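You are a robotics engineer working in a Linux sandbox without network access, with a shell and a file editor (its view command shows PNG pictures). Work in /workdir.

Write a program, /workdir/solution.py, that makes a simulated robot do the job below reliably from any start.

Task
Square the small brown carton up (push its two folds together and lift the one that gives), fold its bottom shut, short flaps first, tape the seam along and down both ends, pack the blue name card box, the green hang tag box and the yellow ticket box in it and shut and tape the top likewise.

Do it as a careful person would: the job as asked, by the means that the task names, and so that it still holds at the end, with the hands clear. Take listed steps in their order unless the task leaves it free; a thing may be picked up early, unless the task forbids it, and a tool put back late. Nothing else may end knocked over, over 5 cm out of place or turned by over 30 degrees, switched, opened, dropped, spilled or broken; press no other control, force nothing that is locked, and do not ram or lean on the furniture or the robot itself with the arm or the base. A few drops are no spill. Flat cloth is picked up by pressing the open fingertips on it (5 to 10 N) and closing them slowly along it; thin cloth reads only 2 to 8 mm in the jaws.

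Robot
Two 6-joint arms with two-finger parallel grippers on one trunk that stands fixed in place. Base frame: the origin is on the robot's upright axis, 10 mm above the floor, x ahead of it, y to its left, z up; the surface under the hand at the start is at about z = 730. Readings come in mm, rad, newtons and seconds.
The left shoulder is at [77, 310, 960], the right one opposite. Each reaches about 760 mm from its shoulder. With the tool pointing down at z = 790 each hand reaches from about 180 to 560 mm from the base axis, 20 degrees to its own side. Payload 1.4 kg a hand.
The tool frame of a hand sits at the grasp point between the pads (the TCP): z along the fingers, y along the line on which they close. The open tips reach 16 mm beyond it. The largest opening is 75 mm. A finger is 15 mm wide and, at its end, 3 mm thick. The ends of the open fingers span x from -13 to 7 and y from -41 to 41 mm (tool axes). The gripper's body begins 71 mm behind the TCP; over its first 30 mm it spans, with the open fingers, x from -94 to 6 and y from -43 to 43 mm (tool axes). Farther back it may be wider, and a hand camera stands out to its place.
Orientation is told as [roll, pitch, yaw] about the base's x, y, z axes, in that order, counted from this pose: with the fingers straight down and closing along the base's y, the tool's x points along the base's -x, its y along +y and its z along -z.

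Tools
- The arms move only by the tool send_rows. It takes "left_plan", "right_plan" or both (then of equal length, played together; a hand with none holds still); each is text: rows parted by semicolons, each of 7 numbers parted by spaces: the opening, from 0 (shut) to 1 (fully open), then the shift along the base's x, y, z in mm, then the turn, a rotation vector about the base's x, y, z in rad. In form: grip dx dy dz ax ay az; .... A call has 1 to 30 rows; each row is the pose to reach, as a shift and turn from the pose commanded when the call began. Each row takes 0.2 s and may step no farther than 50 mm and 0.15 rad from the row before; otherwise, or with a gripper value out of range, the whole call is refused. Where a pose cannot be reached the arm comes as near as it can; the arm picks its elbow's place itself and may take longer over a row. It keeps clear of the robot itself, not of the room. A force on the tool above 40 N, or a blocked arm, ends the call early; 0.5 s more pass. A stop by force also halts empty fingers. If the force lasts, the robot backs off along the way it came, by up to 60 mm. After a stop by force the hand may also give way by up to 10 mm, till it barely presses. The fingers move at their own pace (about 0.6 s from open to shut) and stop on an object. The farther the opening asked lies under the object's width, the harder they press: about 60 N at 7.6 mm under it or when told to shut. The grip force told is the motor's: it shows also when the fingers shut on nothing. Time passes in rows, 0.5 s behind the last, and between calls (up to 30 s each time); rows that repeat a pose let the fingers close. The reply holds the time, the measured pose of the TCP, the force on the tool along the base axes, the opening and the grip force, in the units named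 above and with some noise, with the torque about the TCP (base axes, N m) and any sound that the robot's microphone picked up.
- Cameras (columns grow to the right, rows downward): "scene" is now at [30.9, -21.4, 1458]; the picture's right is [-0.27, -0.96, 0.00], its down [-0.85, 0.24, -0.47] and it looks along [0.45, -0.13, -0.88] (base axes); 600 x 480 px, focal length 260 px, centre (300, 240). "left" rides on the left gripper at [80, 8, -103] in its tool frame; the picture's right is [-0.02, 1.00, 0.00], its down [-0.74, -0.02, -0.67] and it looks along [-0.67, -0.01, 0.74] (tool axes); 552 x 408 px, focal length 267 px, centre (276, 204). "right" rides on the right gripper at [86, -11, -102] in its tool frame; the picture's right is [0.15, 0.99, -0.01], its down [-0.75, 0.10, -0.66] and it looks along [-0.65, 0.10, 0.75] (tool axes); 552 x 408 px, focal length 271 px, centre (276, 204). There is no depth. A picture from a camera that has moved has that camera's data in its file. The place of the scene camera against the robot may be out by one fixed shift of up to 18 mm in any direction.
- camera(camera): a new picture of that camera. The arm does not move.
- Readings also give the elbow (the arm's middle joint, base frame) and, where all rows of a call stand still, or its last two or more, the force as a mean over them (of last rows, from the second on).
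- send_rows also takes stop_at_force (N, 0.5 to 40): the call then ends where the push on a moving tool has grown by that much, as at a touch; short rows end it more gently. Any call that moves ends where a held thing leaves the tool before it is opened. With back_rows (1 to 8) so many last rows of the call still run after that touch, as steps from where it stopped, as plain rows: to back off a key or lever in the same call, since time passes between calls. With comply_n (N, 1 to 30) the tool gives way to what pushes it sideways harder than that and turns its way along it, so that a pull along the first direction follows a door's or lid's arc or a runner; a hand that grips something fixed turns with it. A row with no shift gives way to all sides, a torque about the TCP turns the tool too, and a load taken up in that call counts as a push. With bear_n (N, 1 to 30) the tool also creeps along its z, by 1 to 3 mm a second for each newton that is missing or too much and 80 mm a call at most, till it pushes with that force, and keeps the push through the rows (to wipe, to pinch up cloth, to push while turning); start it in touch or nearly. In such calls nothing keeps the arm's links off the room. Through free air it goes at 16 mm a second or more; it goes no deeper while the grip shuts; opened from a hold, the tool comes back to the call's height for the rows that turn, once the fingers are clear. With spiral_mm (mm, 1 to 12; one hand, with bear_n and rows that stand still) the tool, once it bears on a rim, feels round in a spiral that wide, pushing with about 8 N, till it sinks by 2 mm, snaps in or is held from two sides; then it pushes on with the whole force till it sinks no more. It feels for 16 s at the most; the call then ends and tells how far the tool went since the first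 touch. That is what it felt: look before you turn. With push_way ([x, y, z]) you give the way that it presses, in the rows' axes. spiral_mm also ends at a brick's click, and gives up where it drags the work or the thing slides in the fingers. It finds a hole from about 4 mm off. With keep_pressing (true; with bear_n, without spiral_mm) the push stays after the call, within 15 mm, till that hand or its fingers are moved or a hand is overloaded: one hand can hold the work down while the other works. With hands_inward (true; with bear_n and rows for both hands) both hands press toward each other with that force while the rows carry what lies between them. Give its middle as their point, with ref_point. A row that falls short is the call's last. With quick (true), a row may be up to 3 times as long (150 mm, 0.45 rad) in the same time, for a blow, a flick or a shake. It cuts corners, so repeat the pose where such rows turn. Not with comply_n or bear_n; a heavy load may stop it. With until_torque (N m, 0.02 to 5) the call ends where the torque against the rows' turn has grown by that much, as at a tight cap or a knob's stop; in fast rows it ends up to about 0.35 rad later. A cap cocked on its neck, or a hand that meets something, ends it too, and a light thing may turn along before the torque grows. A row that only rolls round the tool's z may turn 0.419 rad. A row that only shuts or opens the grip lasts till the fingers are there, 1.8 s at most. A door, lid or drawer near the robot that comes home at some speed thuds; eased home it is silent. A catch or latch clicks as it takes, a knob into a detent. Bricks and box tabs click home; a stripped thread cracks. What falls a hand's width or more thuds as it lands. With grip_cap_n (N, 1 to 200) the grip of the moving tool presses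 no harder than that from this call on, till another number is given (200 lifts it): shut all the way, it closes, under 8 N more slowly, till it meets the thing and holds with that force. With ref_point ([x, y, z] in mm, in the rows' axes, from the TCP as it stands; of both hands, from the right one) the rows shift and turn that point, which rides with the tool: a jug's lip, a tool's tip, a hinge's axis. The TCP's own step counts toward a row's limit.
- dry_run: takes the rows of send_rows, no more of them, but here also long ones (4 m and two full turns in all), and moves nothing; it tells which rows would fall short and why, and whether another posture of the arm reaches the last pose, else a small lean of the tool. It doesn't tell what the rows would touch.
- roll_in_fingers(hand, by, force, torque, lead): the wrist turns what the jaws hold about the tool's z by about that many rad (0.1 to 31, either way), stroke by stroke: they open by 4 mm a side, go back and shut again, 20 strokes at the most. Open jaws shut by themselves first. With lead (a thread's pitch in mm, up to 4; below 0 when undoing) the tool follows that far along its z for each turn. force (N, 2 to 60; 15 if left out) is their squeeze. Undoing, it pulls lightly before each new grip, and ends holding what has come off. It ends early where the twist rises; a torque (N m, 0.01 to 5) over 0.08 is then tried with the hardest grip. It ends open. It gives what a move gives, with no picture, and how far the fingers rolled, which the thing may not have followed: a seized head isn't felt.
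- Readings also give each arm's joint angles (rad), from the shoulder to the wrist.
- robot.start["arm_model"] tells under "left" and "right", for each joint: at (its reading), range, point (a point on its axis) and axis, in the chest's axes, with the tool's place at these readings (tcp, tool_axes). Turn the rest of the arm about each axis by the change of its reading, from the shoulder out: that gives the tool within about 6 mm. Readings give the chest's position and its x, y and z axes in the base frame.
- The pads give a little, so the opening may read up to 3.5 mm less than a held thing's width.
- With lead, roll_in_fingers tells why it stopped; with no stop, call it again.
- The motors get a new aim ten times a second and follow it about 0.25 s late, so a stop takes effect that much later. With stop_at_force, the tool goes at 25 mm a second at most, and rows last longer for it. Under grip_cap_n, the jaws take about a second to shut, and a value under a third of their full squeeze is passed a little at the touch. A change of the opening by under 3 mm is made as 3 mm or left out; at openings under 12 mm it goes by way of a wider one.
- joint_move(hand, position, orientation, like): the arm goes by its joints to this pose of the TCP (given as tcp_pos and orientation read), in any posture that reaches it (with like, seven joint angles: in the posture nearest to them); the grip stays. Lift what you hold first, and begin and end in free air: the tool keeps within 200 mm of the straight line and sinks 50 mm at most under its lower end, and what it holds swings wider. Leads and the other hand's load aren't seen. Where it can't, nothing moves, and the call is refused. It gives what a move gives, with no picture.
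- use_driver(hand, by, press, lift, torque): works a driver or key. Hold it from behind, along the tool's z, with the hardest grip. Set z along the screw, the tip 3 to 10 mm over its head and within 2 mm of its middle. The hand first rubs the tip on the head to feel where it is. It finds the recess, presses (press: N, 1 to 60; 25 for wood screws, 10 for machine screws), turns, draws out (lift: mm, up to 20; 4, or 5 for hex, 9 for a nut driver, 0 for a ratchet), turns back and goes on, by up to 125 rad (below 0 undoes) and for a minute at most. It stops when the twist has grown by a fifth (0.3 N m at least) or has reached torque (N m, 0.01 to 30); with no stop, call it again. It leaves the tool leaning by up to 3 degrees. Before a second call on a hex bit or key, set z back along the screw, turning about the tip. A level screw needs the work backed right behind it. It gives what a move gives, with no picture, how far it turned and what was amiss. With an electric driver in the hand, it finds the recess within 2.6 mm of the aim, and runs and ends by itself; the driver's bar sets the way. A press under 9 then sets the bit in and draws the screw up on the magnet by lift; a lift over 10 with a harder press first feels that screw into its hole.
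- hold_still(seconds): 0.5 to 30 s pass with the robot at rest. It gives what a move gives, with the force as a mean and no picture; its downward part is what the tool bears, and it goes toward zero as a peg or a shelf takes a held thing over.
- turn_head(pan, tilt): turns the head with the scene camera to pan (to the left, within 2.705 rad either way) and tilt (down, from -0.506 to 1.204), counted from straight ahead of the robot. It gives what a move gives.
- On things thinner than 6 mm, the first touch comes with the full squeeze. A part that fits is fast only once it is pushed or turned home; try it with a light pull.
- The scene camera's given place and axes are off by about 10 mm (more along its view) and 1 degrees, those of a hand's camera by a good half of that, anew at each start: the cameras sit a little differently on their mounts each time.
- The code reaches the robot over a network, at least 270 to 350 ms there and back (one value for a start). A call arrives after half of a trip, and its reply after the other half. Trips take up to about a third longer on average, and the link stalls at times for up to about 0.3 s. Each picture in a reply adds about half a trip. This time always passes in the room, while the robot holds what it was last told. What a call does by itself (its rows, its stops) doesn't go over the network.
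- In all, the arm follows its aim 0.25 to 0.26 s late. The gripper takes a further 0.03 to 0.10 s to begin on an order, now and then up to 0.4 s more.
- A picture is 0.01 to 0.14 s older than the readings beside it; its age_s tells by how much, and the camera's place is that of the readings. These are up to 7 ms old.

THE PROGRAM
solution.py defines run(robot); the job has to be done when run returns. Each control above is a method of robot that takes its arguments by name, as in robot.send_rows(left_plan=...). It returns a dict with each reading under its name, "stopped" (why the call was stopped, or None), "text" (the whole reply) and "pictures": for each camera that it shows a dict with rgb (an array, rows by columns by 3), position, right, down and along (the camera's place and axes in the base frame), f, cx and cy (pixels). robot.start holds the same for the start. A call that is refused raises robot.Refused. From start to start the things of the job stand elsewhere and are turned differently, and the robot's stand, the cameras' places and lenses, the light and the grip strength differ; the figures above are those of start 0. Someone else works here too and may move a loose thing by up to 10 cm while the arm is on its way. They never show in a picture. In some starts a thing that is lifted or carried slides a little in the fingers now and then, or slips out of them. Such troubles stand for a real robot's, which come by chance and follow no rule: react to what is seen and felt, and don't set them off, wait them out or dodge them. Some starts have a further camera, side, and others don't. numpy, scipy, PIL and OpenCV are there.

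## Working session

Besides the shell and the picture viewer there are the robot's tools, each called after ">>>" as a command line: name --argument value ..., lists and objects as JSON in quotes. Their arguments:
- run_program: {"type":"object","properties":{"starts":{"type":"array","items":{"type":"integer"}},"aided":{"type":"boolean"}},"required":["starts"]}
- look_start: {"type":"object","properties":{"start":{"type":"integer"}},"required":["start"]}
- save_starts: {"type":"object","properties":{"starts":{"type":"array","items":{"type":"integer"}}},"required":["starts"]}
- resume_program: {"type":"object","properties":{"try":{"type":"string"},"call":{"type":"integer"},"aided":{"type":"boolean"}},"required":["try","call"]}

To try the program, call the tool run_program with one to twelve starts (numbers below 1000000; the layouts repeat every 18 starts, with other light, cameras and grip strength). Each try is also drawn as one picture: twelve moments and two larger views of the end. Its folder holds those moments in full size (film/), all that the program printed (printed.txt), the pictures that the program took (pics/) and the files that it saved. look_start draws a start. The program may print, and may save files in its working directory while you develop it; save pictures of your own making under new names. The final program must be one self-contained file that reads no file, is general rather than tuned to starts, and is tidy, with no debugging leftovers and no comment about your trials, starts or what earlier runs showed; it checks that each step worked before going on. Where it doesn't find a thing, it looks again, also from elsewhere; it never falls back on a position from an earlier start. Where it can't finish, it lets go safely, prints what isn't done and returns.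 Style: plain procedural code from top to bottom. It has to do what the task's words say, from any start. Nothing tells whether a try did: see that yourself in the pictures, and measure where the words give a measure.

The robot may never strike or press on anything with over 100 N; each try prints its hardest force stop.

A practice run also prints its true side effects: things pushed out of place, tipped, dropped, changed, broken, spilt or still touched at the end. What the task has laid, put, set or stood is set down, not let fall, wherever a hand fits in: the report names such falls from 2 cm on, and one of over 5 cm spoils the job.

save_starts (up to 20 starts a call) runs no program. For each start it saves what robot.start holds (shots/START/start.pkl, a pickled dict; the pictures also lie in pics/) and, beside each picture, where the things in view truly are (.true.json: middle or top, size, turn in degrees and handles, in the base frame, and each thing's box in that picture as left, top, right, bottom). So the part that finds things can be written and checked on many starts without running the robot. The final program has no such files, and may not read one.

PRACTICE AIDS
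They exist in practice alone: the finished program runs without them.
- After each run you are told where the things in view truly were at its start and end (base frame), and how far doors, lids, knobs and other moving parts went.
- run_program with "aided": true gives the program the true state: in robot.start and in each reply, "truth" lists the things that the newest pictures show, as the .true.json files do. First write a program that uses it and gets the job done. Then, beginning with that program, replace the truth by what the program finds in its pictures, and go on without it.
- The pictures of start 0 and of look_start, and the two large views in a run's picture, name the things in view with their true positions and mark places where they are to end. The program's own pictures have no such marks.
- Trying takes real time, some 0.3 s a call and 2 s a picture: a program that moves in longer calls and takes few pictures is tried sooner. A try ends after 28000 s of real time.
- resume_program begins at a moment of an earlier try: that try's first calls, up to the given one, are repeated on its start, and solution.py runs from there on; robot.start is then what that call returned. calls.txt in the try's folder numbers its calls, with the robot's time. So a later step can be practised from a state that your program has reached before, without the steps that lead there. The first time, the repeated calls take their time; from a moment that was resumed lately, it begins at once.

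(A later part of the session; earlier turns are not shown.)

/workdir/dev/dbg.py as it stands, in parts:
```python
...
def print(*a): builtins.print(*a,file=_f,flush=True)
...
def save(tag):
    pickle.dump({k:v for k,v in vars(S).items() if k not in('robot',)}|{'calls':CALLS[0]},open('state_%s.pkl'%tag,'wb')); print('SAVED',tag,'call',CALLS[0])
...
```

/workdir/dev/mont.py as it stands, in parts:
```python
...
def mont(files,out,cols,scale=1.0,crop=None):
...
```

```bash
cd /workdir && cat dev/dbg.py dev/b.sh dev/o.sh dev/show.sh dev/off.py dev/e13.py dev/e10.py dev/s3.py; ls runs | tail -30; ls start0/pics
```

```text
# ---- debug layer (development only)
import builtins, pickle, copy
np.set_printoptions(precision=2,suppress=True,linewidth=200)
_f=open('out.txt','w'); DATA=[]; VERB=[1]; CALLS=[0]
def print(*a): builtins.print(*a,file=_f,flush=True)
class Spy:
    def __init__(s,r): s.r=r; s.start=r.start; s.Refused=r.Refused; s.truth=r.start.get('truth')
    def __getattr__(s,n):
        def f(**k):
            o=getattr(s.r,n)(**k); CALLS[0]+=1; s.truth=o.get('truth',s.truth); return o
        return f
def things():
    T=S.robot.truth; return (T['things'] if isinstance(T,dict) else T) or []
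def truth(name):
    for t in things():
        if t['name']==name: return t
def pic(c): return S.robot.camera(camera=c)['pictures'][c]
def angles(tag='',*cams):
    for c in cams: pic(c)
    o=[]
    for t in things():
        n=t['name']
        if 'now' in t and 'carton' in n:
            if abs(t['now'])>1.5 and n[-9:] not in('back wall','ight wall'): o.append(''.join(w[0] for w in n.split()[3:])+'=%.0f'%t['now'])
            elif n.endswith('back wall'): o.append('sh=%.0f'%(180-t['now']))
        elif n=='small brown carton' or (n=='red tape gun' and t['tilt']>2): o.append('%s%s y%.0f t%.0f'%(n[0].upper(),np.array(t['centre']).astype(int),t['yaw'],t['tilt']))
        elif 'tape' in n and 'gun' not in n: o.append(str(t))
    print('##',CALLS[0],tag,S.now['time_s'],' '.join(sorted(o)))
_play=play
def play(paths,**o):
    ok=_play(paths,**o)
    ex=[l for l in S.now['text'].split('\n') if not l.startswith(('left_','right_','time_s','chest','head','left joints','right joints'))]
    if not ok or ex: print('NOTE',CALLS[0],S.now['stopped'],ex)
    for h,p in paths.items():
        g=p[-1]; m=[np.minimum(q-LOW,HIGH-q) for q in (posture(h,x)-S.arm[h].offset for x in p)]; m=np.min(m,0)
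        if m.min()<0.02: print('LIMIT',CALLS[0],h,m)
        if VERB[0]: print('  ',CALLS[0],h[0],g.place.round(0),'err',(where(h,g.point)-g.place).round(1),'F',np.round(S.now[h+'_force']))
    return ok
def save(tag):
    pickle.dump({k:v for k,v in vars(S).items() if k not in('robot',)}|{'calls':CALLS[0]},open('state_%s.pkl'%tag,'wb')); print('SAVED',tag,'call',CALLS[0])
def restore(robot,blob):
    import base64,zlib
    d=pickle.loads(zlib.decompress(base64.b64decode(blob))); CALLS[0]=d.pop('calls'); vars(S).update(d); S.robot=robot
def run(robot):
    import traceback
    robot=Spy(robot)
    try:
        if 'BLOB' in globals(): restore(robot,BLOB)
        else: wake(robot)
        main(robot)
    except Exception: print(''.join(traceback.format_exc().splitlines(True)[-9:])); S.LAST=LAST; save('crash')
_easiest=easiest
def easiest(hand,plans,*t):
    plans=list(plans); p=_easiest(hand,plans,*t); print('   easiest',hand,[i for i,x in enumerate(plans) if x is p],'of',len(plans),'%.0f'%ease(hand,p,obstacles(*t))); return p
def lean(s,t,u): return tool_axes(s*u*np.sin(t*DEG)-Z*np.cos(t*DEG),-cross(Z,u))

def snap(tag,v,c):
    im=cv2.resize(v.rgb.astype(np.uint8),None,fx=2,fy=2,interpolation=cv2.INTER_CUBIC)
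    for s in panels(c):
        for p in project(v,corners(s)): cv2.circle(im,tuple(np.round(p*2+.5).astype(int)),1,(255,0,0),-1)
    x,y=(2*project(v,c.place+(S.table+100)*Z)).astype(int)
    cv2.imwrite('see_%03d_%s.png'%(CALLS[0],tag),im[max(0,y-170):y+170,max(0,x-220):x+220,::-1])
_look=look; LAST={}
def look(n): LAST[n]=_look(n); return LAST[n]
_locate=locate_carton
def locate_carton(g,**k):
    try: c=_locate(g,**k)
    finally: angles('located')
    print('SEE',c.place[:2].round(),'yaw %.1f shear %.1f'%(c.yaw/DEG,c.shear/DEG),(c.flaps/DEG).round().astype(int).tolist(),'share %.2f'%refit_carton([LAST['scene']],c,radii=(2,))[1]); snap('c',LAST['scene'],c); return c
def felt(hand):
    """force that the tip exerts, from joint deflection (friction not removed)"""
    q=read_joints(hand); L=chain(hand,q); tau=(joints_for(hand,*S.arm[hand].command)-q)*STIFFNESS; p=L[0]+L[1]@S.arm[hand].goal.point
    J=np.array([torques(L,e,p) for e in np.eye(3)]).T; w=1/((FRICTION+LOAD_FRICTION*np.abs(own_weight(L)))*STIFFNESS)
    return np.linalg.lstsq(J*w[:,None],tau*w,rcond=None)[0]
def true_carton():
    t=truth('small brown carton'); w=[x for x in things() if x['name'].endswith('wall')]
    if not t or not w: return None
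    sh=(180-w[0]['now'] if 'back' in w[0]['name'] else w[0]['now'])*DEG; yaw=t['yaw']*DEG
    return carton_with(S.carton,yaw=yaw,shear=sh,place=np.r_[t['centre'][:2],0]+70*heading(yaw+sh*(1 if S.carton.turns==1 else -1)))
#!/bin/bash
# usage: b.sh eN [state.pkl]  -> solution.py (experiment build)
cd /workdir
cat src/[a-y]_*.py dev/dbg.py > solution.py
if [ -n "$2" ]; then python3 -c "
import zlib,base64,pickle
b=open('$2','rb').read(); print('BLOB=',base64.b64encode(zlib.compress(b)))
import sys; sys.stderr.write('resume at call %d\n'%pickle.loads(b)['calls'])" >> solution.py; fi
cat dev/$1.py >> solution.py
python3 -m py_compile solution.py && rm -rf __pycache__
#!/bin/bash
# prints out.txt of all tries of the last run (or run number $1)
n=${1:-$(ls -d /workdir/runs/* | tail -1 | sed 's/.*\/\([0-9]*\)_.*/\1/')}
for d in /workdir/runs/${n}*; do echo "== $(basename $d)"; grep -E "${G:-.}" $d/out.txt | tail -${T:-200} | cut -c1-${W:-200}; done
#!/bin/bash
# usage: show.sh cols scale [glob] [skip] ; montage of the last run's pictures -> dev/m1.png
d=${RUN:-$(ls -d /workdir/runs/* | tail -1)}
python3 -c "
import sys,glob; sys.path.insert(0,'/workdir/dev')
from mont import mont
import os; os.system('rm -f /workdir/dev/m1.png'); mont(sorted(glob.glob('$d/pics/${3:-*}.png'))[${4:-3:}],'/workdir/dev/m1.png',$1,$2,${CROP:-(50,40,550,380)})"
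"""offline helper: loads src parts into one namespace"""
import glob,pickle,json,sys
for f in sorted(glob.glob('/workdir/src/[a-y]_*.py')): exec(compile(open(f).read(),f,'exec'))
np.set_printoptions(precision=2,suppress=True,linewidth=200)
class Fake:
    def __init__(s,st): s.start=st
    def camera(s,camera): return s.start
def load_start(i):
    st=pickle.load(open(f'/workdir/shots/{i}/start.pkl','rb')); wake(Fake(st)); learn_cameras(); S.table=740; S.things={}
    T={}
    for f in glob.glob(f'/workdir/shots/{i}/pics/*.true.json'):
        for t in json.load(open(f))['things']: T[t['name']]=t
    return T
def tile(ims,cols,out='/workdir/dev/m1.png',scale=1):
    ims=[cv2.resize(np.clip(i,0,255).astype(np.uint8),None,fx=scale,fy=scale,interpolation=cv2.INTER_AREA if scale<1 else cv2.INTER_CUBIC) for i in ims]
    ims=[i if i.ndim==3 else np.dstack([i]*3) for i in ims]
    h=max(i.shape[0] for i in ims); w=max(i.shape[1] for i in ims); M=np.zeros((h*((len(ims)+cols-1)//cols),w*cols,3),np.uint8)
    for k,i in enumerate(ims): M[k//cols*h:k//cols*h+i.shape[0],k%cols*w:k%cols*w+i.shape[1]]=i
    cv2.imwrite(out,M[...,::-1])
def draw(im,v,solids,col=(255,0,0),k=1):
    for s in solids:
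        cv2.polylines(im,[cv2.convexHull(np.round(((project(v,corners(s))+0.5)*k-0.5)*16).astype(np.int32))],True,col,1,cv2.LINE_AA,4)
def load_views(d):
    load_start(0); V,T,S.camera=pickle.load(open(d+'/views.pkl','rb'))
    for _,v in V: v.rgb=v.rgb.astype(np.float32)
    return V,T
def load_state(f):
    load_start(0); d=pickle.load(open(f,'rb')); d.pop('calls'); vars(S).update(d)
def load_pic(f,name='scene',joints=None):
    j=json.load(open(f[:-4]+'.json')); j['rgb']=cv2.imread(f)[...,::-1]; return j
def view_of(f,name='scene'):
    p=load_pic(f); S.robot=Fake({'pictures':{name:p}}); v=look(name); v.arms=[np.zeros((1,4))]; return v
def main(robot):
    VERB[0]=0; stand_up(np.array([445,-125,0.]),-85*DEG); save('up'); fold_short_flaps(); save('short')
    place,R=gun_lying(S.gun)
    for g in viewpoints('right',place+R@(ROLLER+[-20,15,0]),4,(165,185),50*DEG): travel(right=g); pic('right')
    pick_gun('right',-1); put_gun('right',S.gun+[0,-10,35*DEG],-1); park('right'); note_gun([look('scene')]); print(S.gun,truth('red tape gun')['centre'],truth('red tape gun')['yaw']); save('staged')
    fold_long_flaps(-45); save('long')
    pick_gun('right',1); angles('gun','scene'); save('gun')
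def main(robot):
    VERB[0]=0; survey(); print('table',S.table); save('survey')
    make_room(); print(S.work); slide_flat_carton(); save('flat')
    square_up(); save('sq')
    turn_carton_to(1); save('up')
    fold_short_flaps(); park(*HANDS); angles('after','scene'); save('short')
exec(open('dev/off.py').read())
load_state('runs/034_start22/state_short.pkl')
for h in HANDS: S.arm[h].offset=np.zeros(6); S.arm[h].shift=NONE
def gun_axes(t,pit):
    x=-t*np.cos(pit*DEG)-Z*np.sin(pit*DEG); y=-t*np.sin(pit*DEG)+Z*np.cos(pit*DEG); return np.column_stack([x,y,cross(x,y)])
def stroke(c,gam,th,H,gx=-60,p1=80,p2=30,flip=1):
    t=heading(gam*DEG); TG=tool_axes(np.array([np.sin(th*DEG),0,-np.cos(th*DEG)]),flip*X); pt=(ROLLER-[gx,-17,0])@TG; out=[]
    for s,z,pit in ((-135,H-45,p1),(-125,H+12,p1),(-40,H+12,70),(40,H+12,50),(125,H+12,p2),(125,H-55,p2),(125,H-55,60)):
        G=gun_axes(t,pit); g=aim(c+s*t+(S.table+z)*Z,G@TG,20,point=pt)
        B=np.array([[x,-17,0,15] for x in range(-140,-20,25)]+[[38,9,0,58],[100,-35,0,32],[135,-45,0,28]],float)
        g.balls=np.c_[g.place+(B[:,:3]-ROLLER)@G.T,B[:,3]]; out.append(g)
    return out
if __name__=='__main__':
  trunk=obstacles(*S.things)
  for c in ([380,-150],[380,-50],[380,50],[450,-150],[450,-50],[450,50],[520,-100],[520,0]):
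    c=np.r_[c,0.]; print(c[:2])
    for th in (-15,0,15,30):
        row=[]
        for gam in range(75,181,15):
            e=min(ease('right',stroke(c,gam,th,H),trunk) for H in (165,98)); s='%4.0f'%e
            if e>3:
                t=heading(gam*DEG); st=stroke(c,gam,th,165); shapes=[np.vstack([shape_at('right',g),g.balls]) for g in st[4:]]; best=-99
                for a,b in ((-50,0),(-50,50),(20,50),(-90,50)):
                  for tilt in (0,20,40):
                    for az in range(-180,180,45) if tilt else (0,):
                      for cam in range(-180,180,60):
                        g=aim(c+a*t+b*cross(t,Z)+(S.table+165)*Z,tool_axes(np.sin(tilt*DEG)*heading(az*DEG)-np.cos(tilt*DEG)*Z,heading(cam*DEG)))
                        if reach_margin('left',[g])>5*DEG: best=max(best,gap_between(shape_at('left',g),np.vstack(shapes)))
                s+='/%-4.0f'%best
            else: s+='     '
            row.append(s)
        print('  th%3d'%th,*row)
016_start10
017_start1
017_start10
017_start13
017_start14
017_start3
017_start5
018_start0
018_start4
019_start4
020_start4
021_start10
021_start4
022_start4
023_start4
024_start4
025_start4
026_start4
027_start19
027_start22
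027_start23
027_start30
028_start23
029_start23
030_start22
031_start22
032_start22
033_start22
034_start22
035_start22
000_left.json
000_left.png
000_right.json
000_right.png
000_scene.json
000_scene.png
```

View /workdir/start0/pics/000_scene.png

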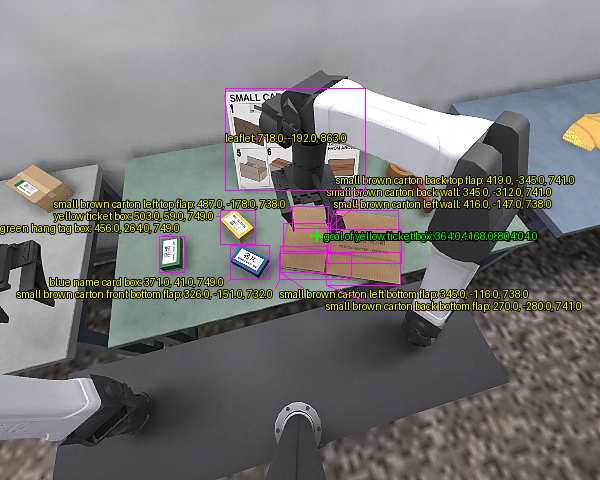

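```bash
cd /workdir && ls dev/*.png runs/034_start22 runs/034_start22/pics runs/034_start22/film runs/035_start22/pics; cat dev/e11.py; cat runs/034_start22/out.txt | tail -30 | cut -c1-220; python3 -c "
import json
for t in json.load(open('shots/0/pics/000_scene.true.json'))['things']: print(t)"
```

```text
dev/m2.png

runs/034_start22:
calls.txt
film
film.png
out.txt
pics
printed.txt
see_104_c.png
see_132_c.png
solution.py
state_short.pkl

runs/034_start22/film:
00_273s.png
01_274s.png
02_286s.png
03_288s.png
04_290s.png
05_294s.png
06_296s.png
07_299s.png
08_301s.png
09_303s.png
10_317s.png
11_317s.png

runs/034_start22/pics:
136_scene.json
136_scene.png
137_scene.json
137_scene.png
142_scene.json
142_scene.png
144_scene.json
144_scene.png
146_scene.json
146_scene.png
148_scene.json
148_scene.png
150_scene.json
150_scene.png
152_scene.json
152_scene.png
154_scene.json
154_scene.png
156_scene.json
156_scene.png
158_scene.json
158_scene.png
160_scene.json
160_scene.png
162_scene.json
162_scene.png
165_scene.json
165_scene.png

runs/035_start22/pics:
120_scene.json
120_scene.png
121_scene.json
121_scene.png
133_scene.json
133_scene.png
143_scene.json
143_scene.png
146_scene.json
146_scene.png
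149_scene.json
149_scene.png
167_scene.json
167_scene.png
178_scene.json
178_scene.png
180_scene.json
180_scene.png
182_scene.json
182_scene.png
184_scene.json
184_scene.png
186_scene.json
186_scene.png
188_scene.json
188_scene.png
190_scene.json
190_scene.png
192_scene.json
192_scene.png
204_scene.json
204_scene.png
def main(robot):
    VERB[0]=0; locate_carton([S.carton],shear=.15)
    u = heading(S.carton.yaw)
    def pusher(hand, angle, force):
        place, way = on_flap(LEFT if hand == "left" else RIGHT, angle, 50)
        R=leaning(SIDE[hand] * u, 18, 20)
        return aim(place, R, 28, push=force * way, point=TIP+[0,-14*np.sign(R[:,1]@u*SIDE[hand]),0])
    c=S.carton; S.carton=carton_with(c,shear=np.pi/2)
    A = [0, 15, 30, 45, 60, 75, 90, 105, 120, 135,150]
    paths = {hand: easiest(hand, [[pusher(hand, a, min(2.5, a / 20)) for a in A]], "carton") for hand in HANDS}
    travel(**{hand: changed(paths[hand][0], -SIDE[hand] * 8 * u+45*Z) for hand in HANDS})
    settle(*HANDS, within=3)
    move(10,**{hand: changed(paths[hand][0], -SIDE[hand] * 8 * u) for hand in HANDS})
    for k in range(1,len(A)):
        move(6, **{hand: paths[hand][k] for hand in HANDS}); angles('short%d'%A[k],'scene'); c=true_carton()
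        if c: print('      ',*[(h[0],((where(h,S.arm[h].goal.point)-w.middle)@w.R-[0,2,42]).round(),felt(h).round(1)) for h,w in zip(HANDS,panels(c)[9::-6])])
    move(10, **{hand: [changed(goal, push=NONE) for goal in paths[hand][:-6:-1]] + [changed(paths[hand][6], 80 * Z-SIDE[hand]*50*u, push=NONE)] for hand in HANDS})
    angles('off','scene'); set_flaps([LEFT, RIGHT], 70)
    locate_carton([S.carton],shear=0.1,flaps=[[.2]*4,[0]*4]); save('short')
## 104 located 273.3 S[356 -15 853] y-99 t90
SEE [433. -41.] yaw -99.6 shear 80.1 [[0, 0, 0, 0], [0, 0, 0, 0]] share 0.63
   easiest left [0] of 1 41
   easiest right [0] of 1 37
## 109 short15 285.5 S[359 -17 853] y-100 t90 lbf=7 lw=81 rbf=8 sh=81
       ('l', array([-11.,   0.,  49.]), array([ 0. , -2.7, -2. ])) ('r', array([10.,  4., 47.]), array([ 0.4,  2.4, -2.1]))
## 111 short30 287.4 S[360 -17 853] y-100 t90 lbf=14 lw=81 rbf=14 sh=81
       ('l', array([-10.,   7.,  48.]), array([ 0.2, -4.6, -3.8])) ('r', array([ 9., 10., 46.]), array([ 1. ,  4.5, -4.3]))
## 113 short45 289.4 S[360 -17 853] y-100 t90 btf=2 fbf=-2 lbf=29 lw=81 rbf=27 sh=81
       ('l', array([-10.,  20.,  42.]), array([ 0.6, -5.2, -6.3])) ('r', array([ 9., 20., 42.]), array([ 1.1,  5.2, -6.1]))
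## 115 short60 291.3 S[361 -18 853] y-100 t90 bbf=-5 btf=2 fbf=-4 lbf=41 rbf=44 sh=82
       ('l', array([-10.,  28.,  36.]), array([ 1.6, -5.6, -8.9])) ('r', array([ 9., 31., 35.]), array([ 1.1,  5.2, -9.3]))
## 117 short75 293.2 S[362 -20 853] y-101 t90 bbf=-5 btf=3 fbf=-4 lbf=56 rbf=58 sh=84
       ('l', array([-10.,  37.,  26.]), array([ 1.5, -4.7, -9.3])) ('r', array([10., 38., 26.]), array([ 0.9,  4.5, -9.8]))
## 119 short90 295.2 S[362 -21 853] y-101 t90 bbf=-2 btf=3 fbf=-2 lbf=78 rbf=79 sh=87
       ('l', array([-10.,  46.,   9.]), array([ 0.8, -2.7, -7.2])) ('r', array([ 9., 42., 10.]), array([ 0.8,  3. , -9.1]))
## 121 short105 297.1 S[360 -21 853] y-101 t90 lbf=98 rbf=104 sh=87
       ('l', array([-11.,  46.,  -7.]), array([ 0.8, -1.6, -6.5])) ('r', array([10., 42., -8.]), array([ 0.1,  1.3, -6.1]))
## 123 short120 299.0 S[359 -21 853] y-101 t90 ftf=2 lbf=114 rbf=118 sh=87
       ('l', array([-11.,  41., -20.]), array([ 0.5, -0.5, -4.5])) ('r', array([ 11.,  40., -20.]), array([-0.2,  0.2, -4.3]))
## 125 short135 300.9 S[359 -21 853] y-101 t90 ftf=2 lbf=128 rbf=132 sh=87
       ('l', array([-10.,  34., -31.]), array([ 0.5,  0.2, -3.9])) ('r', array([ 11.,  34., -30.]), array([-0.3, -0.4, -3.9]))
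## 127 short150 302.8 S[359 -21 853] y-101 t90 ftf=2 rbf=142 sh=87
       ('l', array([-10.,  29., -39.]), array([ 0.5,  1.5, -2.3])) ('r', array([ 12.,  29., -38.]), array([-0.5, -2. , -1.2]))
## 129 off 308.3 S[359 -21 853] y-101 t90 ftf=2 lbf=77 rbf=79 sh=87
## 132 located 316.3 S[359 -21 853] y-101 t90 rbf=79
SEE [438. -41.] yaw -101.5 shear 87.0 [[-6, 70, 4, 71], [0, 0, 0, 0]] share 0.69
SAVED short call 132
{'name': 'blue name card box', 'centre': [371.0, 41.0, 749.0], 'size': [97.0, 57.0, 37.0], 'yaw': -133.0, 'tilt': 0, 'foot_top_z': [730.0, 767.0], 'box': [230, 245, 269, 279]}
{'name': 'small brown carton inside', 'top': [364.0, -168.0, 804.0], 'size': [208.0, 128.0], 'yaw': -114.0}
{'name': 'green hang tag box', 'centre': [456.0, 264.0, 749.0], 'size': [97.0, 57.0, 37.0], 'yaw': -3.0, 'tilt': 0, 'foot_top_z': [730.0, 767.0], 'box': [159, 236, 184, 272]}
{'name': 'yellow ticket box', 'centre': [503.0, 59.0, 749.0], 'size': [97.0, 57.0, 37.0], 'yaw': 29.0, 'tilt': 0, 'foot_top_z': [730.0, 767.0], 'box': [220, 210, 255, 244]}
{'name': 'small brown carton left bottom flap', 'centre': [345.0, -116.0, 738.0], 'handles': [[311.0, -126.0, 739.0]], 'moves': 'turns', 'axis': [-0.4, -0.92, 0.03], 'pivot': [378.0, -130.0, 738.0], 'now': 0.0, 'shut_open': [90.0, 0.0], 'box': [280, 246, 326, 272]}
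{'name': 'small brown carton front bottom flap', 'centre': [326.0, -151.0, 732.0], 'handles': [[315.0, -108.0, 732.0]], 'moves': 'turns', 'axis': [0.4, 0.92, 0.0], 'pivot': [358.0, -166.0, 732.0], 'now': 0.0, 'shut_open': [90.0, 0.0], 'box': [279, 253, 351, 279]}
{'name': 'small brown carton left wall', 'centre': [416.0, -147.0, 738.0], 'moves': 'turns', 'axis': [-0.92, 0.4, 0.0], 'pivot': [388.0, -211.0, 739.0], 'now': 2.0, 'shut_open': [90.0, 0.0], 'box': [283, 223, 330, 251]}
{'name': 'small brown carton back bottom flap', 'centre': [270.0, -280.0, 741.0], 'handles': [[231.0, -302.0, 741.0]], 'moves': 'turns', 'axis': [-0.4, -0.92, 0.0], 'pivot': [303.0, -294.0, 741.0], 'now': 0.0, 'shut_open': [90.0, 0.0], 'box': [326, 252, 400, 285]}
{'name': 'small brown carton left top flap', 'centre': [487.0, -178.0, 738.0], 'handles': [[512.0, -189.0, 738.0]], 'moves': 'turns', 'axis': [0.4, 0.92, -0.03], 'pivot': [455.0, -164.0, 738.0], 'now': 0.0, 'shut_open': [90.0, 0.0], 'box': [292, 206, 328, 228]}
{'name': 'small brown carton back wall', 'centre': [345.0, -312.0, 741.0], 'moves': 'turns', 'axis': [-0.92, 0.4, 0.0], 'pivot': [301.0, -413.0, 739.0], 'now': 178.0, 'shut_open': [90.0, 0.0], 'box': [327, 229, 401, 263]}
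{'name': 'small brown carton front top flap', 'centre': [475.0, -216.0, 732.0], 'handles': [[500.0, -227.0, 732.0]], 'moves': 'turns', 'axis': [-0.4, -0.92, 0.0], 'pivot': [442.0, -202.0, 732.0], 'now': 0.0, 'shut_open': [90.0, 0.0]}
{'name': 'small brown carton back top flap', 'centre': [419.0, -345.0, 741.0], 'handles': [[444.0, -355.0, 741.0]], 'moves': 'turns', 'axis': [0.4, 0.92, 0.0], 'pivot': [386.0, -330.0, 741.0], 'now': 0.0, 'shut_open': [90.0, 0.0], 'box': [336, 210, 398, 236]}
{'name': 'leaflet', 'centre': [718.0, -192.0, 863.0], 'size': [420.0, 193.0, 265.0], 'yaw': -102.0, 'tilt': 0, 'foot_top_z': [730.0, 995.0], 'box': [225, 88, 365, 190]}
```

View /workdir/dev/m2.png

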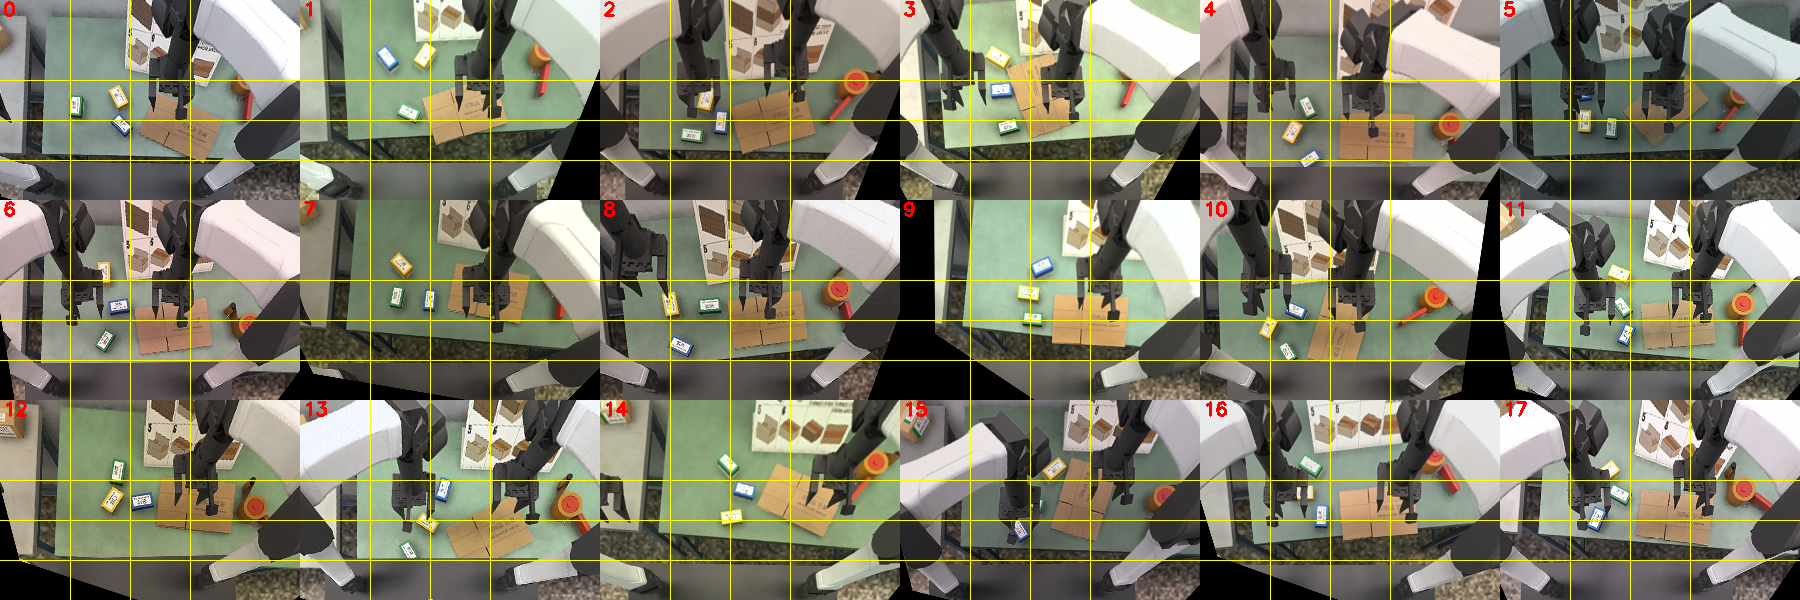

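```bash
cd /workdir && ls runs | head -30; ls runs/014*/pics | grep png | tr '\n' ' '; cat dev/e4.py; cat runs/014*/out.txt | cut -c1-200 | tail -40
```

```text
002_start1
003_start2
004_start2
005_start2
006_start4
007_start4
008_start12
008_start30
009_start4
010_start4
011_start4
012_start4
013_start30
014_start30
015_start4
016_start10
017_start1
017_start10
017_start13
017_start14
017_start3
017_start5
018_start0
018_start4
019_start4
020_start4
021_start10
021_start4
022_start4
023_start4
000_left.png 000_right.png 000_scene.png 003_scene.png 008_right.png 013_right.png 015_right.png 020_right.png 021_scene.png 026_scene.png 027_right.png 029_left.png 036_left.png 038_left.png 041_scene.png 042_right.png 044_scene.png 045_right.png 046_left.png 048_scene.png 049_right.png 051_scene.png 052_right.png 054_right.png 057_right.png 059_right.png 061_right.png 064_scene.png 065_right.png 066_left.png 069_scene.png 070_right.png 071_left.png def Rz(a): return rv([0,0,a])
def run(robot):
    init(robot)
    jmove(left=(np.array([260,460,1010.]),R0,0),right=(np.array([200,-300,1010.]),R0,1))
    robot.turn_head(pan=-0.5,tilt=1.05); pic('scene')
    g=truth('tape gun'); c=truth('small brown carton'); print(g,c,[t['name'] for t in (S.last['truth']['things'] if isinstance(S.last['truth'],dict) else S.last['truth'])])
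    zt=732; G=Rz(np.radians(34)); gp=np.array([365,-610,zt+29.])
    th=np.radians(22); gx=-62; TG=frame([np.sin(th),0,-np.cos(th)],[0,-1,0]); pg=np.array([gx,-17,0.])
    p=gp+G@pg; R=G@TG
    bias=[np.zeros(6)]; a=S.arm['right']
    def cmd(p,R,g,F=(0,0,0),at=None):
        q,e=a.ik(p,R,aik('right',p,R))
        if e>1: print('IK',e,q)
        _,_,J=a.jac(q); F=np.array(F,float)
        tau=J.T@np.r_[F,np.cross((p if at is None else at)-p,F)]/1000
        return (*a.fk(np.clip(q+bias[0]+tau/KP,a.rng[:,0]+0.03,a.rng[:,1]-0.03)),g),q
    def settle(p,R,g):
        for k in range(2):
            t,q=cmd(p,R,g); bias[0]+=0.8*(q-joints('right')); move(right=cmd(p,R,g)[0]); rec()
        print('bias',bias[0]*1000)
    jmove(right=(p+100*Z,R,1)); settle(p+100*Z,R,1); pic('right')
    move(right=cmd(p,R,1)[0],step=15); settle(p,R,1); pic('right')
    move(right=cmd(p,R,0)[0]); print(S.last['text']); pic('right')
    move(right=cmd(p+160*Z,R,0)[0],step=15); settle(p+160*Z,R,0); pic('right'); pic('scene')
    def tr(tag):
        T=S.last['truth']; T=T['things'] if isinstance(T,dict) else T
        print('##',tag,[t for t in T if 'tape' in t['name'] or t['name']=='small brown carton'],[l for l in S.last['text'].split('\n') if 'sound' in l.lower() or 'heard' in l.lower()],S.last['right_width'],S.last['right_moment']); rec(tag)
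    tr('lifted')
    c={'yaw':-97,'centre':[436.5,-262.5,0]}; cy=np.radians(c['yaw']); u=np.array([np.cos(cy),np.sin(cy),0]); cc=np.array(c['centre']); cc[2]=zt+9; t=-u
    def gun(s,z,pit,F=(0,0,0)):
        pit=np.radians(pit); X=-t*np.cos(pit)-Z*np.sin(pit); Y=-t*np.sin(pit)+Z*np.cos(pit); G=np.column_stack([X,Y,np.cross(X,Y)])
        ro=cc+u*200+t*s+Z*(z+12); return ro+G@(pg-[141.5,-50.5,0]),G@TG,0,F,ro
    RL=frame(u*0.6-Z*0.8,np.cross(Z,u)); RL=frame(-Z,Rz(-0.9)@[0,1,0])
    jmove(right=cmd(*gun(0,70,70))[0],left=tp(cc-85*u+60*Z,RL)); settle(*gun(0,70,70)[:3]); pic('scene'); pic('right'); tr('above')
    move(left=loaded('left',tp(cc-85*u,RL),-8*Z),step=8); pic('left')
    def st(tag,*a_,step=6,pics=('left',)):
        move(right=cmd(*gun(*a_))[0],step=step,turn=0.06); tr(tag)
        for k in pics: pic(k)
    move(right=cmd(*gun(0,25,70))[0],step=8); settle(*gun(0,25,70)[:3]); tr('near')
    st('press',0,0,70,-4*Z)
    st('roll30',30,0,70,-4*Z)
    st('roll70',70,0,70,-4*Z,pics=('scene','right'))
    st('lift',70,50,70,pics=('scene','right','left'))
    st('lift2',110,50,70,pics=('scene','right'))
    st('down',130,0,70,-4*Z,pics=('scene','right'))
    for pit in (100,125,140,155): st('pit%d'%pit,140,0,pit,-3*Z,step=15,pics=('right',))
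    st('up',150,60,155,pics=('scene','right','left'))
    st('up2',60,120,90,step=20,pics=('scene','right','left'))
bias [ -1.76 -32.24 -29.75  36.7  -75.61   1.01]
## lifted [{'name': 'red tape gun', 'centre': [361.0, -611.0, 916.0], 'size': [307.0, 125.0, 58.0], 'yaw': 36.0, 'tilt': 4, 'foot_top_z': [881.0, 952.0], 'handles': [[296.0, -681.0, 919.0]]}] [] 21.8 
IK FAIL left 117.21297235371102 [ 0.89  1.51  0.03  1.54  1.57 -0.01]
right at [ 407.3 -406.2 1007.4] err [-11.59   5.04 -35.56] [ 4.33  7.12 -0.2 ] F [1.7, -0.8, -3.0] q [-0.32 -0.39  2.4   0.03  1.44 -0.36]
left at [374.4 -88.2 802.7] err [ 1.69 -1.75  5.03] [-0.58 -0.16 -0.45] F [-0.4, 0.6, 0.6] q [ 0.89  1.32  0.4   1.35  1.57 -0.02]
right at [ 413.3 -419.  1019.1] err [-10.85   4.98 -40.44] [ 4.52  7.51 -0.14] F [1.3, -0.1, -4.8] q [-0.31 -0.39  2.42 -0.07  1.51 -0.38]
right at [ 415.1 -420.3 1021.8] err [-10.9    6.57 -43.33] [5.09 7.78 0.14] F [-0.3, -0.5, -5.0] q [-0.31 -0.39  2.43 -0.09  1.52 -0.38]
bias [  6.26 -31.66 -13.61 -96.2   11.4  -31.08]
## above [{'name': 'red tape gun', 'centre': [404.0, -466.0, 971.0], 'size': [307.0, 125.0, 58.0], 'yaw': -88.0, 'tilt': 93, 'foot_top_z': [805.0, 1138.0], 'handles': [[405.0, -415.0, 1052.0]]}] [] 21
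IK left 114.78925637957109
left at [369.4 -83.7 750.8] err [ 2.73 -4.76 29.26] [-1.28 -0.82 -0.23] F [0.0, 0.4, 7.5] q [ 0.89  1.42  0.43  1.28  1.57 -0.01]
right at [ 415.7 -420.9  985. ] err [-12.34   6.61 -34.93] [4.35 6.97 0.23] F [-0.2, -0.2, -2.4] q [-0.31 -0.34  2.56 -0.3   1.52 -0.39]
right at [ 416.6 -422.2  982.5] err [-12.2    6.87 -33.34] [4.46 6.64 0.4 ] F [-0.4, 0.2, -1.8] q [-0.31 -0.32  2.57 -0.32  1.52 -0.39]
right at [ 416.7 -423.3  980.5] err [-12.11   6.55 -33.72] [4.26 6.63 0.17] F [0.0, -1.2, -2.3] q [-0.3  -0.32  2.57 -0.33  1.53 -0.39]
bias [   5.48  -12.68   -7.98 -113.     20.81  -34.37]
## near [{'name': 'red tape gun', 'centre': [406.0, -470.0, 931.0], 'size': [307.0, 125.0, 58.0], 'yaw': -87.0, 'tilt': 94, 'foot_top_z': [764.0, 1099.0], 'handles': [[406.0, -418.0, 1011.0]]}] [] 21.
right at [ 414.3 -422.9  951.9] err [-1.83  0.99 -1.83] [ 1.37  0.7  -0.17] F [0.1, -1.0, 1.0] q [-0.31 -0.25  2.64 -0.45  1.53 -0.39]
## press [{'name': 'red tape gun', 'centre': [403.0, -469.0, 903.0], 'size': [307.0, 125.0, 58.0], 'yaw': -89.0, 'tilt': 93, 'foot_top_z': [737.0, 1070.0], 'handles': [[404.0, -417.0, 983.0]]}] [] 21.
right at [ 419.  -397.3  951.1] err [-1.26 -3.47 -3.61] [-0.48  1.57 -0.07] F [-0.5, -2.2, -0.2] q [-0.18 -0.26  2.65 -0.45  1.66 -0.38]
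## roll30 [{'name': 'small brown carton', 'centre': [437.0, -262.0, 738.0], 'size': [220.0, 91.0, 4.0], 'yaw': -97.0, 'tilt': 2, 'foot_top_z': [732.0, 744.0]}, {'name': 'red tape gun', 'centre': [408.
right at [ 423.5 -356.   953.4] err [-2.51 -2.46 -2.85] [-0.99  1.2   0.21] F [-1.4, -1.3, 0.9] q [-0.01 -0.26  2.65 -0.46  1.81 -0.32]
## roll70 [{'name': 'small brown carton', 'centre': [437.0, -262.0, 738.0], 'size': [220.0, 91.0, 4.0], 'yaw': -97.0, 'tilt': 2, 'foot_top_z': [732.0, 744.0]}, {'name': 'red tape gun', 'centre': [414.
right at [ 423.8 -353.3  994.3] err [-13.56   3.1  -43.89] [1.87 7.75 0.14] F [0.2, -0.7, -5.2] q [-0.   -0.36  2.52 -0.21  1.81 -0.29]
## lift [{'name': 'small brown carton', 'centre': [437.0, -262.0, 734.0], 'size': [220.0, 91.0, 4.0], 'yaw': -97.0, 'tilt': 0, 'foot_top_z': [732.0, 736.0]}, {'name': 'red tape gun', 'centre': [414.0,
right at [ 429.  -314.4 1002.4] err [-13.23   0.1  -34.57] [0.41 6.42 0.76] F [-1.5, -0.6, -5.7] q [ 0.15 -0.34  2.5  -0.21  1.95 -0.24]
## lift2 [{'name': 'red tape gun', 'centre': [421.0, -359.0, 951.0], 'size': [307.0, 125.0, 58.0], 'yaw': -85.0, 'tilt': 94, 'foot_top_z': [784.0, 1119.0], 'handles': [[419.0, -307.0, 1031.0]]}] [] 21
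right at [ 433.5 -292.8  958.3] err [-1.38 -0.35 -0.21] [0.04 0.73 0.21] F [0.3, -0.6, 1.5] q [ 0.24 -0.2   2.59 -0.43  2.03 -0.2 ]
## down [{'name': 'red tape gun', 'centre': [425.0, -337.0, 907.0], 'size': [307.0, 125.0, 58.0], 'yaw': -85.0, 'tilt': 94, 'foot_top_z': [740.0, 1075.0], 'handles': [[424.0, -286.0, 988.0]]}] [] 21.8
right at [ 425.8 -395.6  957.3] err [0.02 2.54 1.31] [ 0.94 -0.75 -0.17] F [-0.5, 1.2, -0.6] q [-0.38 -0.23  2.64 -0.51  1.29  0.03]
## pit100 [{'name': 'red tape gun', 'centre': [424.0, -411.0, 896.0], 'size': [307.0, 125.0, 58.0], 'yaw': 19.0, 'tilt': 98, 'foot_top_z': [736.0, 1055.0], 'handles': [[413.0, -398.0, 989.0]]}] [] 21.
right at [ 423.9 -477.3  925.5] err [ 3.22  5.57 13.95] [ 3.25 -1.95 -0.02] F [-2.4, 1.5, 5.2] q [-0.77  0.18  2.52 -0.81  0.78  0.29]
## pit125 [{'name': 'red tape gun', 'centre': [426.0, -463.0, 863.0], 'size': [307.0, 125.0, 58.0], 'yaw': 64.0, 'tilt': 100, 'foot_top_z': [695.0, 1031.0], 'handles': [[407.0, -486.0, 954.0]]}] [] 21
right at [ 421.8 -514.1  888.7] err [ 3.48  4.93 20.58] [ 5.63 -1.15  0.35] F [-2.0, 1.3, 9.8] q [-0.9   0.5   2.39 -0.99  0.56  0.52]
## pit140 [{'name': 'red tape gun', 'centre': [423.0, -479.0, 832.0], 'size': [307.0, 125.0, 58.0], 'yaw': 72.0, 'tilt': 100, 'foot_top_z': [673.0, 991.0], 'handles': [[403.0, -526.0, 912.0]]}] [] 21.
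right at [ 425.3 -546.4  879.2] err [ 9.18 -7.65 61.67] [ 1.42 -5.18  1.89] F [-1.6, 0.2, 24.3] q [-0.98  0.78  2.21 -1.34  0.4   0.86]
## pit155 [{'name': 'red tape gun', 'centre': [427.0, -500.0, 829.0], 'size': [307.0, 125.0, 58.0], 'yaw': 73.0, 'tilt': 105, 'foot_top_z': [681.0, 976.0], 'handles': [[403.0, -560.0, 899.0]]}] [] 22.
right at [ 416.  -529.1  880.5] err [ 1.11 -8.82 -2.71] [-1.25 -0.08 -1.71] F [0.7, -1.1, -4.1] q [-0.96  0.64  2.31 -1.11  0.46  0.74]
## up [{'name': 'red tape gun', 'centre': [418.0, -485.0, 829.0], 'size': [307.0, 125.0, 58.0], 'yaw': 72.0, 'tilt': 101, 'foot_top_z': [682.0, 976.0], 'handles': [[395.0, -545.0, 899.0]]}] [] 21.8 [-
right at [ 416.3 -438.4 1062.5] err [-10.09   5.19 -45.19] [ 4.92  7.06 -0.38] F [-0.5, -0.8, -6.3] q [-0.49 -0.34  2.2   0.13  1.24 -0.16]
## up2 [{'name': 'small brown carton', 'centre': [437.0, -262.0, 734.0], 'size': [220.0, 91.0, 4.0], 'yaw': -97.0, 'tilt': 0, 'foot_top_z': [732.0, 736.0]}, {'name': 'red tape gun', 'centre': [410.0, 
```

```bash
cd /workdir && cat dev/mont.py; ls runs/00[1-7]*/pics/*.png | wc -l; for d in runs/00[1-7]*; do echo $d $(ls $d/pics | grep png | tr '\n' ' '); done; python3 -c "
import sys; sys.path.insert(0,'dev')
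from mont import mont
d='runs/014_start30/pics/'
mont([d+f for f in ['008_right.png','029_left.png','046_left.png','066_left.png','071_left.png','069_scene.png']],'dev/m1.png',3,1,(0,0,552,408))"
```

```text
import sys
from PIL import Image
def mont(files,out,cols,scale=1.0,crop=None):
    ims=[Image.open(f).convert('RGB') for f in files]
    if crop: ims=[i.crop(crop) for i in ims]
    ims=[i.resize((int(i.width*scale),int(i.height*scale)),Image.LANCZOS) for i in ims]
    w=max(i.width for i in ims);h=max(i.height for i in ims)
    rows=(len(ims)+cols-1)//cols
    M=Image.new('RGB',(w*cols,h*rows))
    for k,i in enumerate(ims): M.paste(i,((k%cols)*w,(k//cols)*h))
    M.save(out)
if __name__=='__main__':
    mont(sys.argv[4:],sys.argv[1],int(sys.argv[2]),float(sys.argv[3]))
67
runs/002_start1 000_left.png 000_right.png 000_scene.png
runs/003_start2 000_left.png 000_right.png 000_scene.png 002_scene.png 004_scene.png 005_right.png 007_right.png 010_right.png 012_right.png 014_right.png 017_scene.png
runs/004_start2 000_left.png 000_right.png 000_scene.png 002_right.png
runs/005_start2 000_left.png 000_right.png 000_scene.png 002_right.png 006_right.png 009_right.png 013_right.png 017_right.png 021_right.png 025_right.png 030_right.png 036_left.png 038_left.png 041_left.png 045_left.png 046_right.png
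runs/006_start4 000_left.png 000_right.png 000_scene.png 007_scene.png 008_left.png 009_right.png 011_scene.png 012_right.png 014_scene.png 016_scene.png 018_scene.png 020_scene.png 022_scene.png 026_scene.png 028_scene.png 032_scene.png 035_scene.png 039_scene.png
runs/007_start4 000_left.png 000_right.png 000_scene.png 008_scene.png 009_right.png 011_scene.png 013_scene.png 015_scene.png 017_scene.png 019_scene.png 023_scene.png 025_scene.png 029_scene.png 032_scene.png 036_scene.png
```

View /workdir/dev/m1.png

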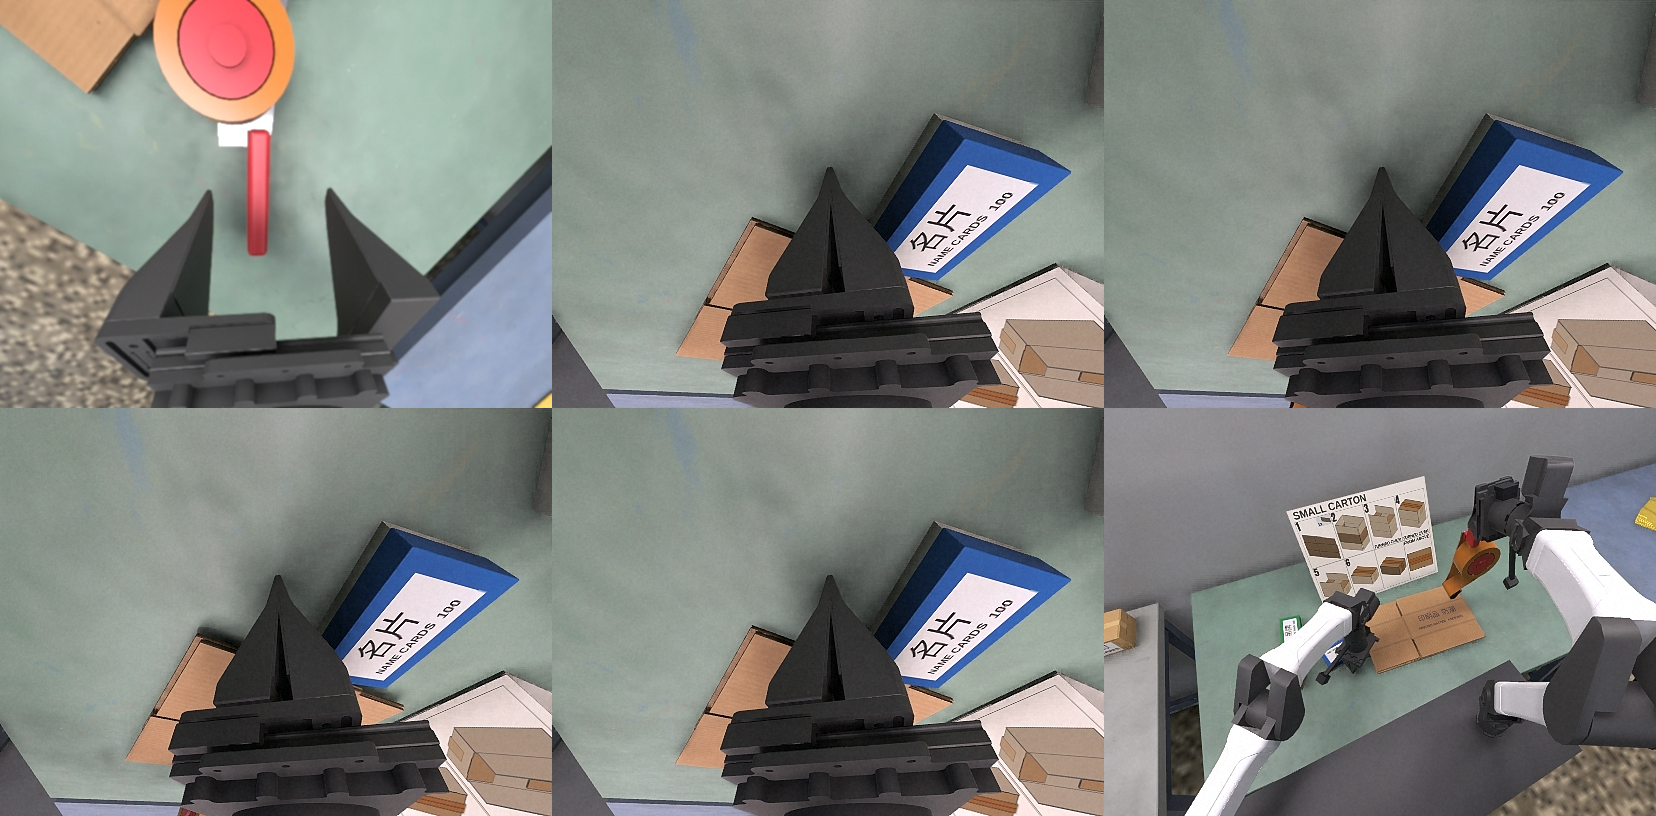

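```bash
cd /workdir && python3 -c "
import sys,glob; sys.path.insert(0,'dev')
from mont import mont
f=sorted(glob.glob('runs/005_start2/pics/*right.png'))[1:9]+sorted(glob.glob('runs/003_start2/pics/*right.png'))[1:5]
print(f)
mont(f,'dev/m1.png',4,0.7,(0,0,552,408))"
```

```text
['runs/005_start2/pics/002_right.png', 'runs/005_start2/pics/006_right.png', 'runs/005_start2/pics/009_right.png', 'runs/005_start2/pics/013_right.png', 'runs/005_start2/pics/017_right.png', 'runs/005_start2/pics/021_right.png', 'runs/005_start2/pics/025_right.png', 'runs/005_start2/pics/030_right.png', 'runs/003_start2/pics/005_right.png', 'runs/003_start2/pics/007_right.png', 'runs/003_start2/pics/010_right.png', 'runs/003_start2/pics/012_right.png']
```

View /workdir/dev/m1.png

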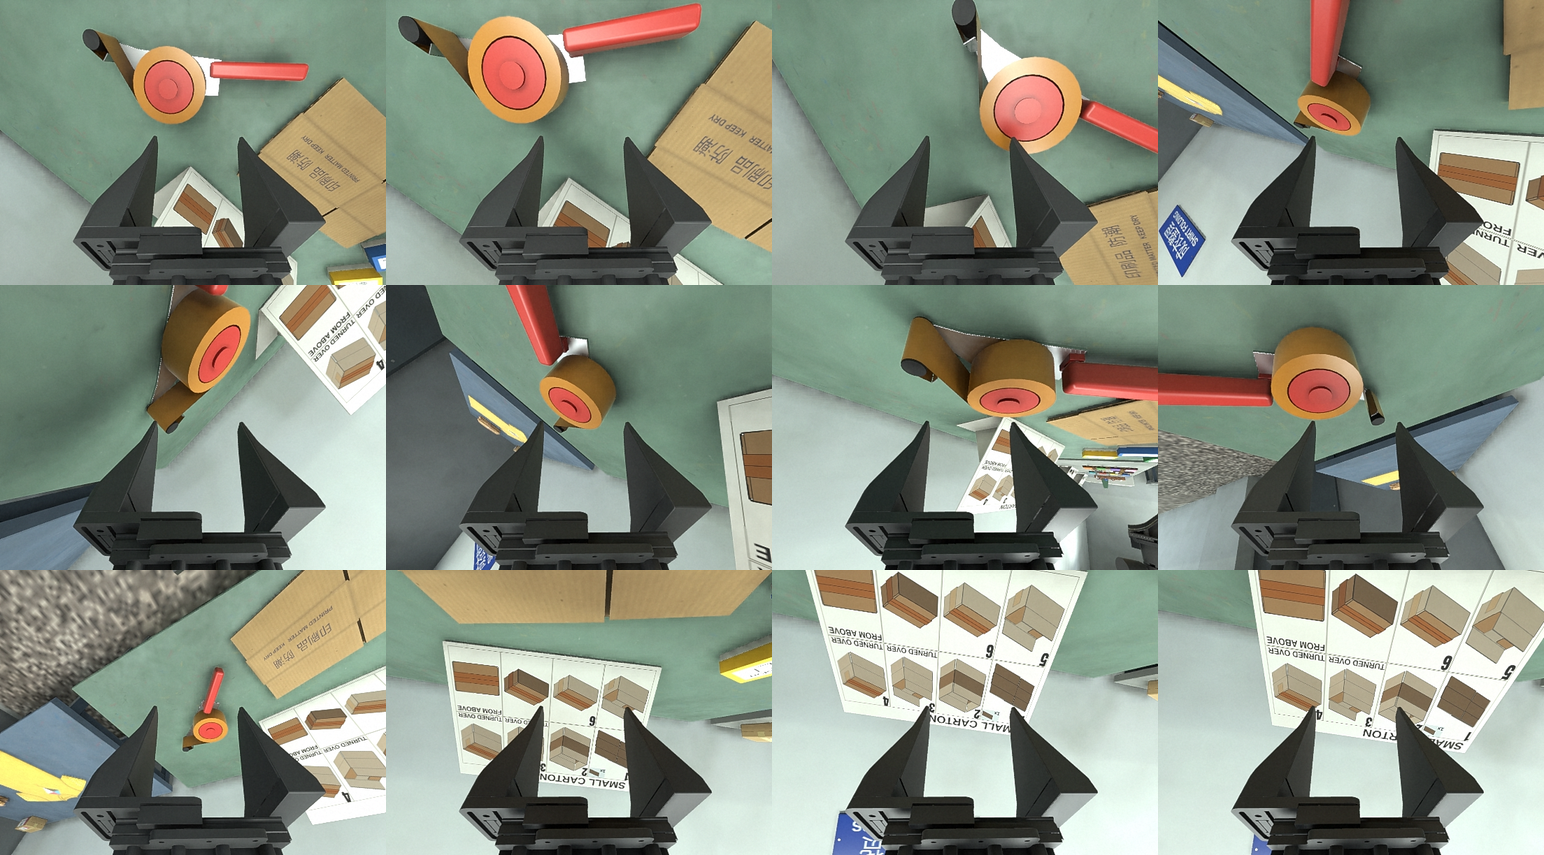

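```bash
cd /workdir && python3 -c "
from PIL import Image
d='runs/005_start2/pics/'
cr=[('002_right.png',(100,25,260,165)),('006_right.png',(0,5,180,160)),('009_right.png',(230,0,390,140)),('025_right.png',(165,25,325,165)),('017_right.png',(180,90,330,222)),('030_right.png',(240,100,380,222))]
M=Image.new('RGB',(1440,840))
for k,(f,c) in enumerate(cr): M.paste(Image.open(d+f).convert('RGB').crop(c).resize((480,420),Image.BICUBIC),(k%3*480,k//3*420))
M.save('dev/m1.png')"
```

```text
(no output)
```

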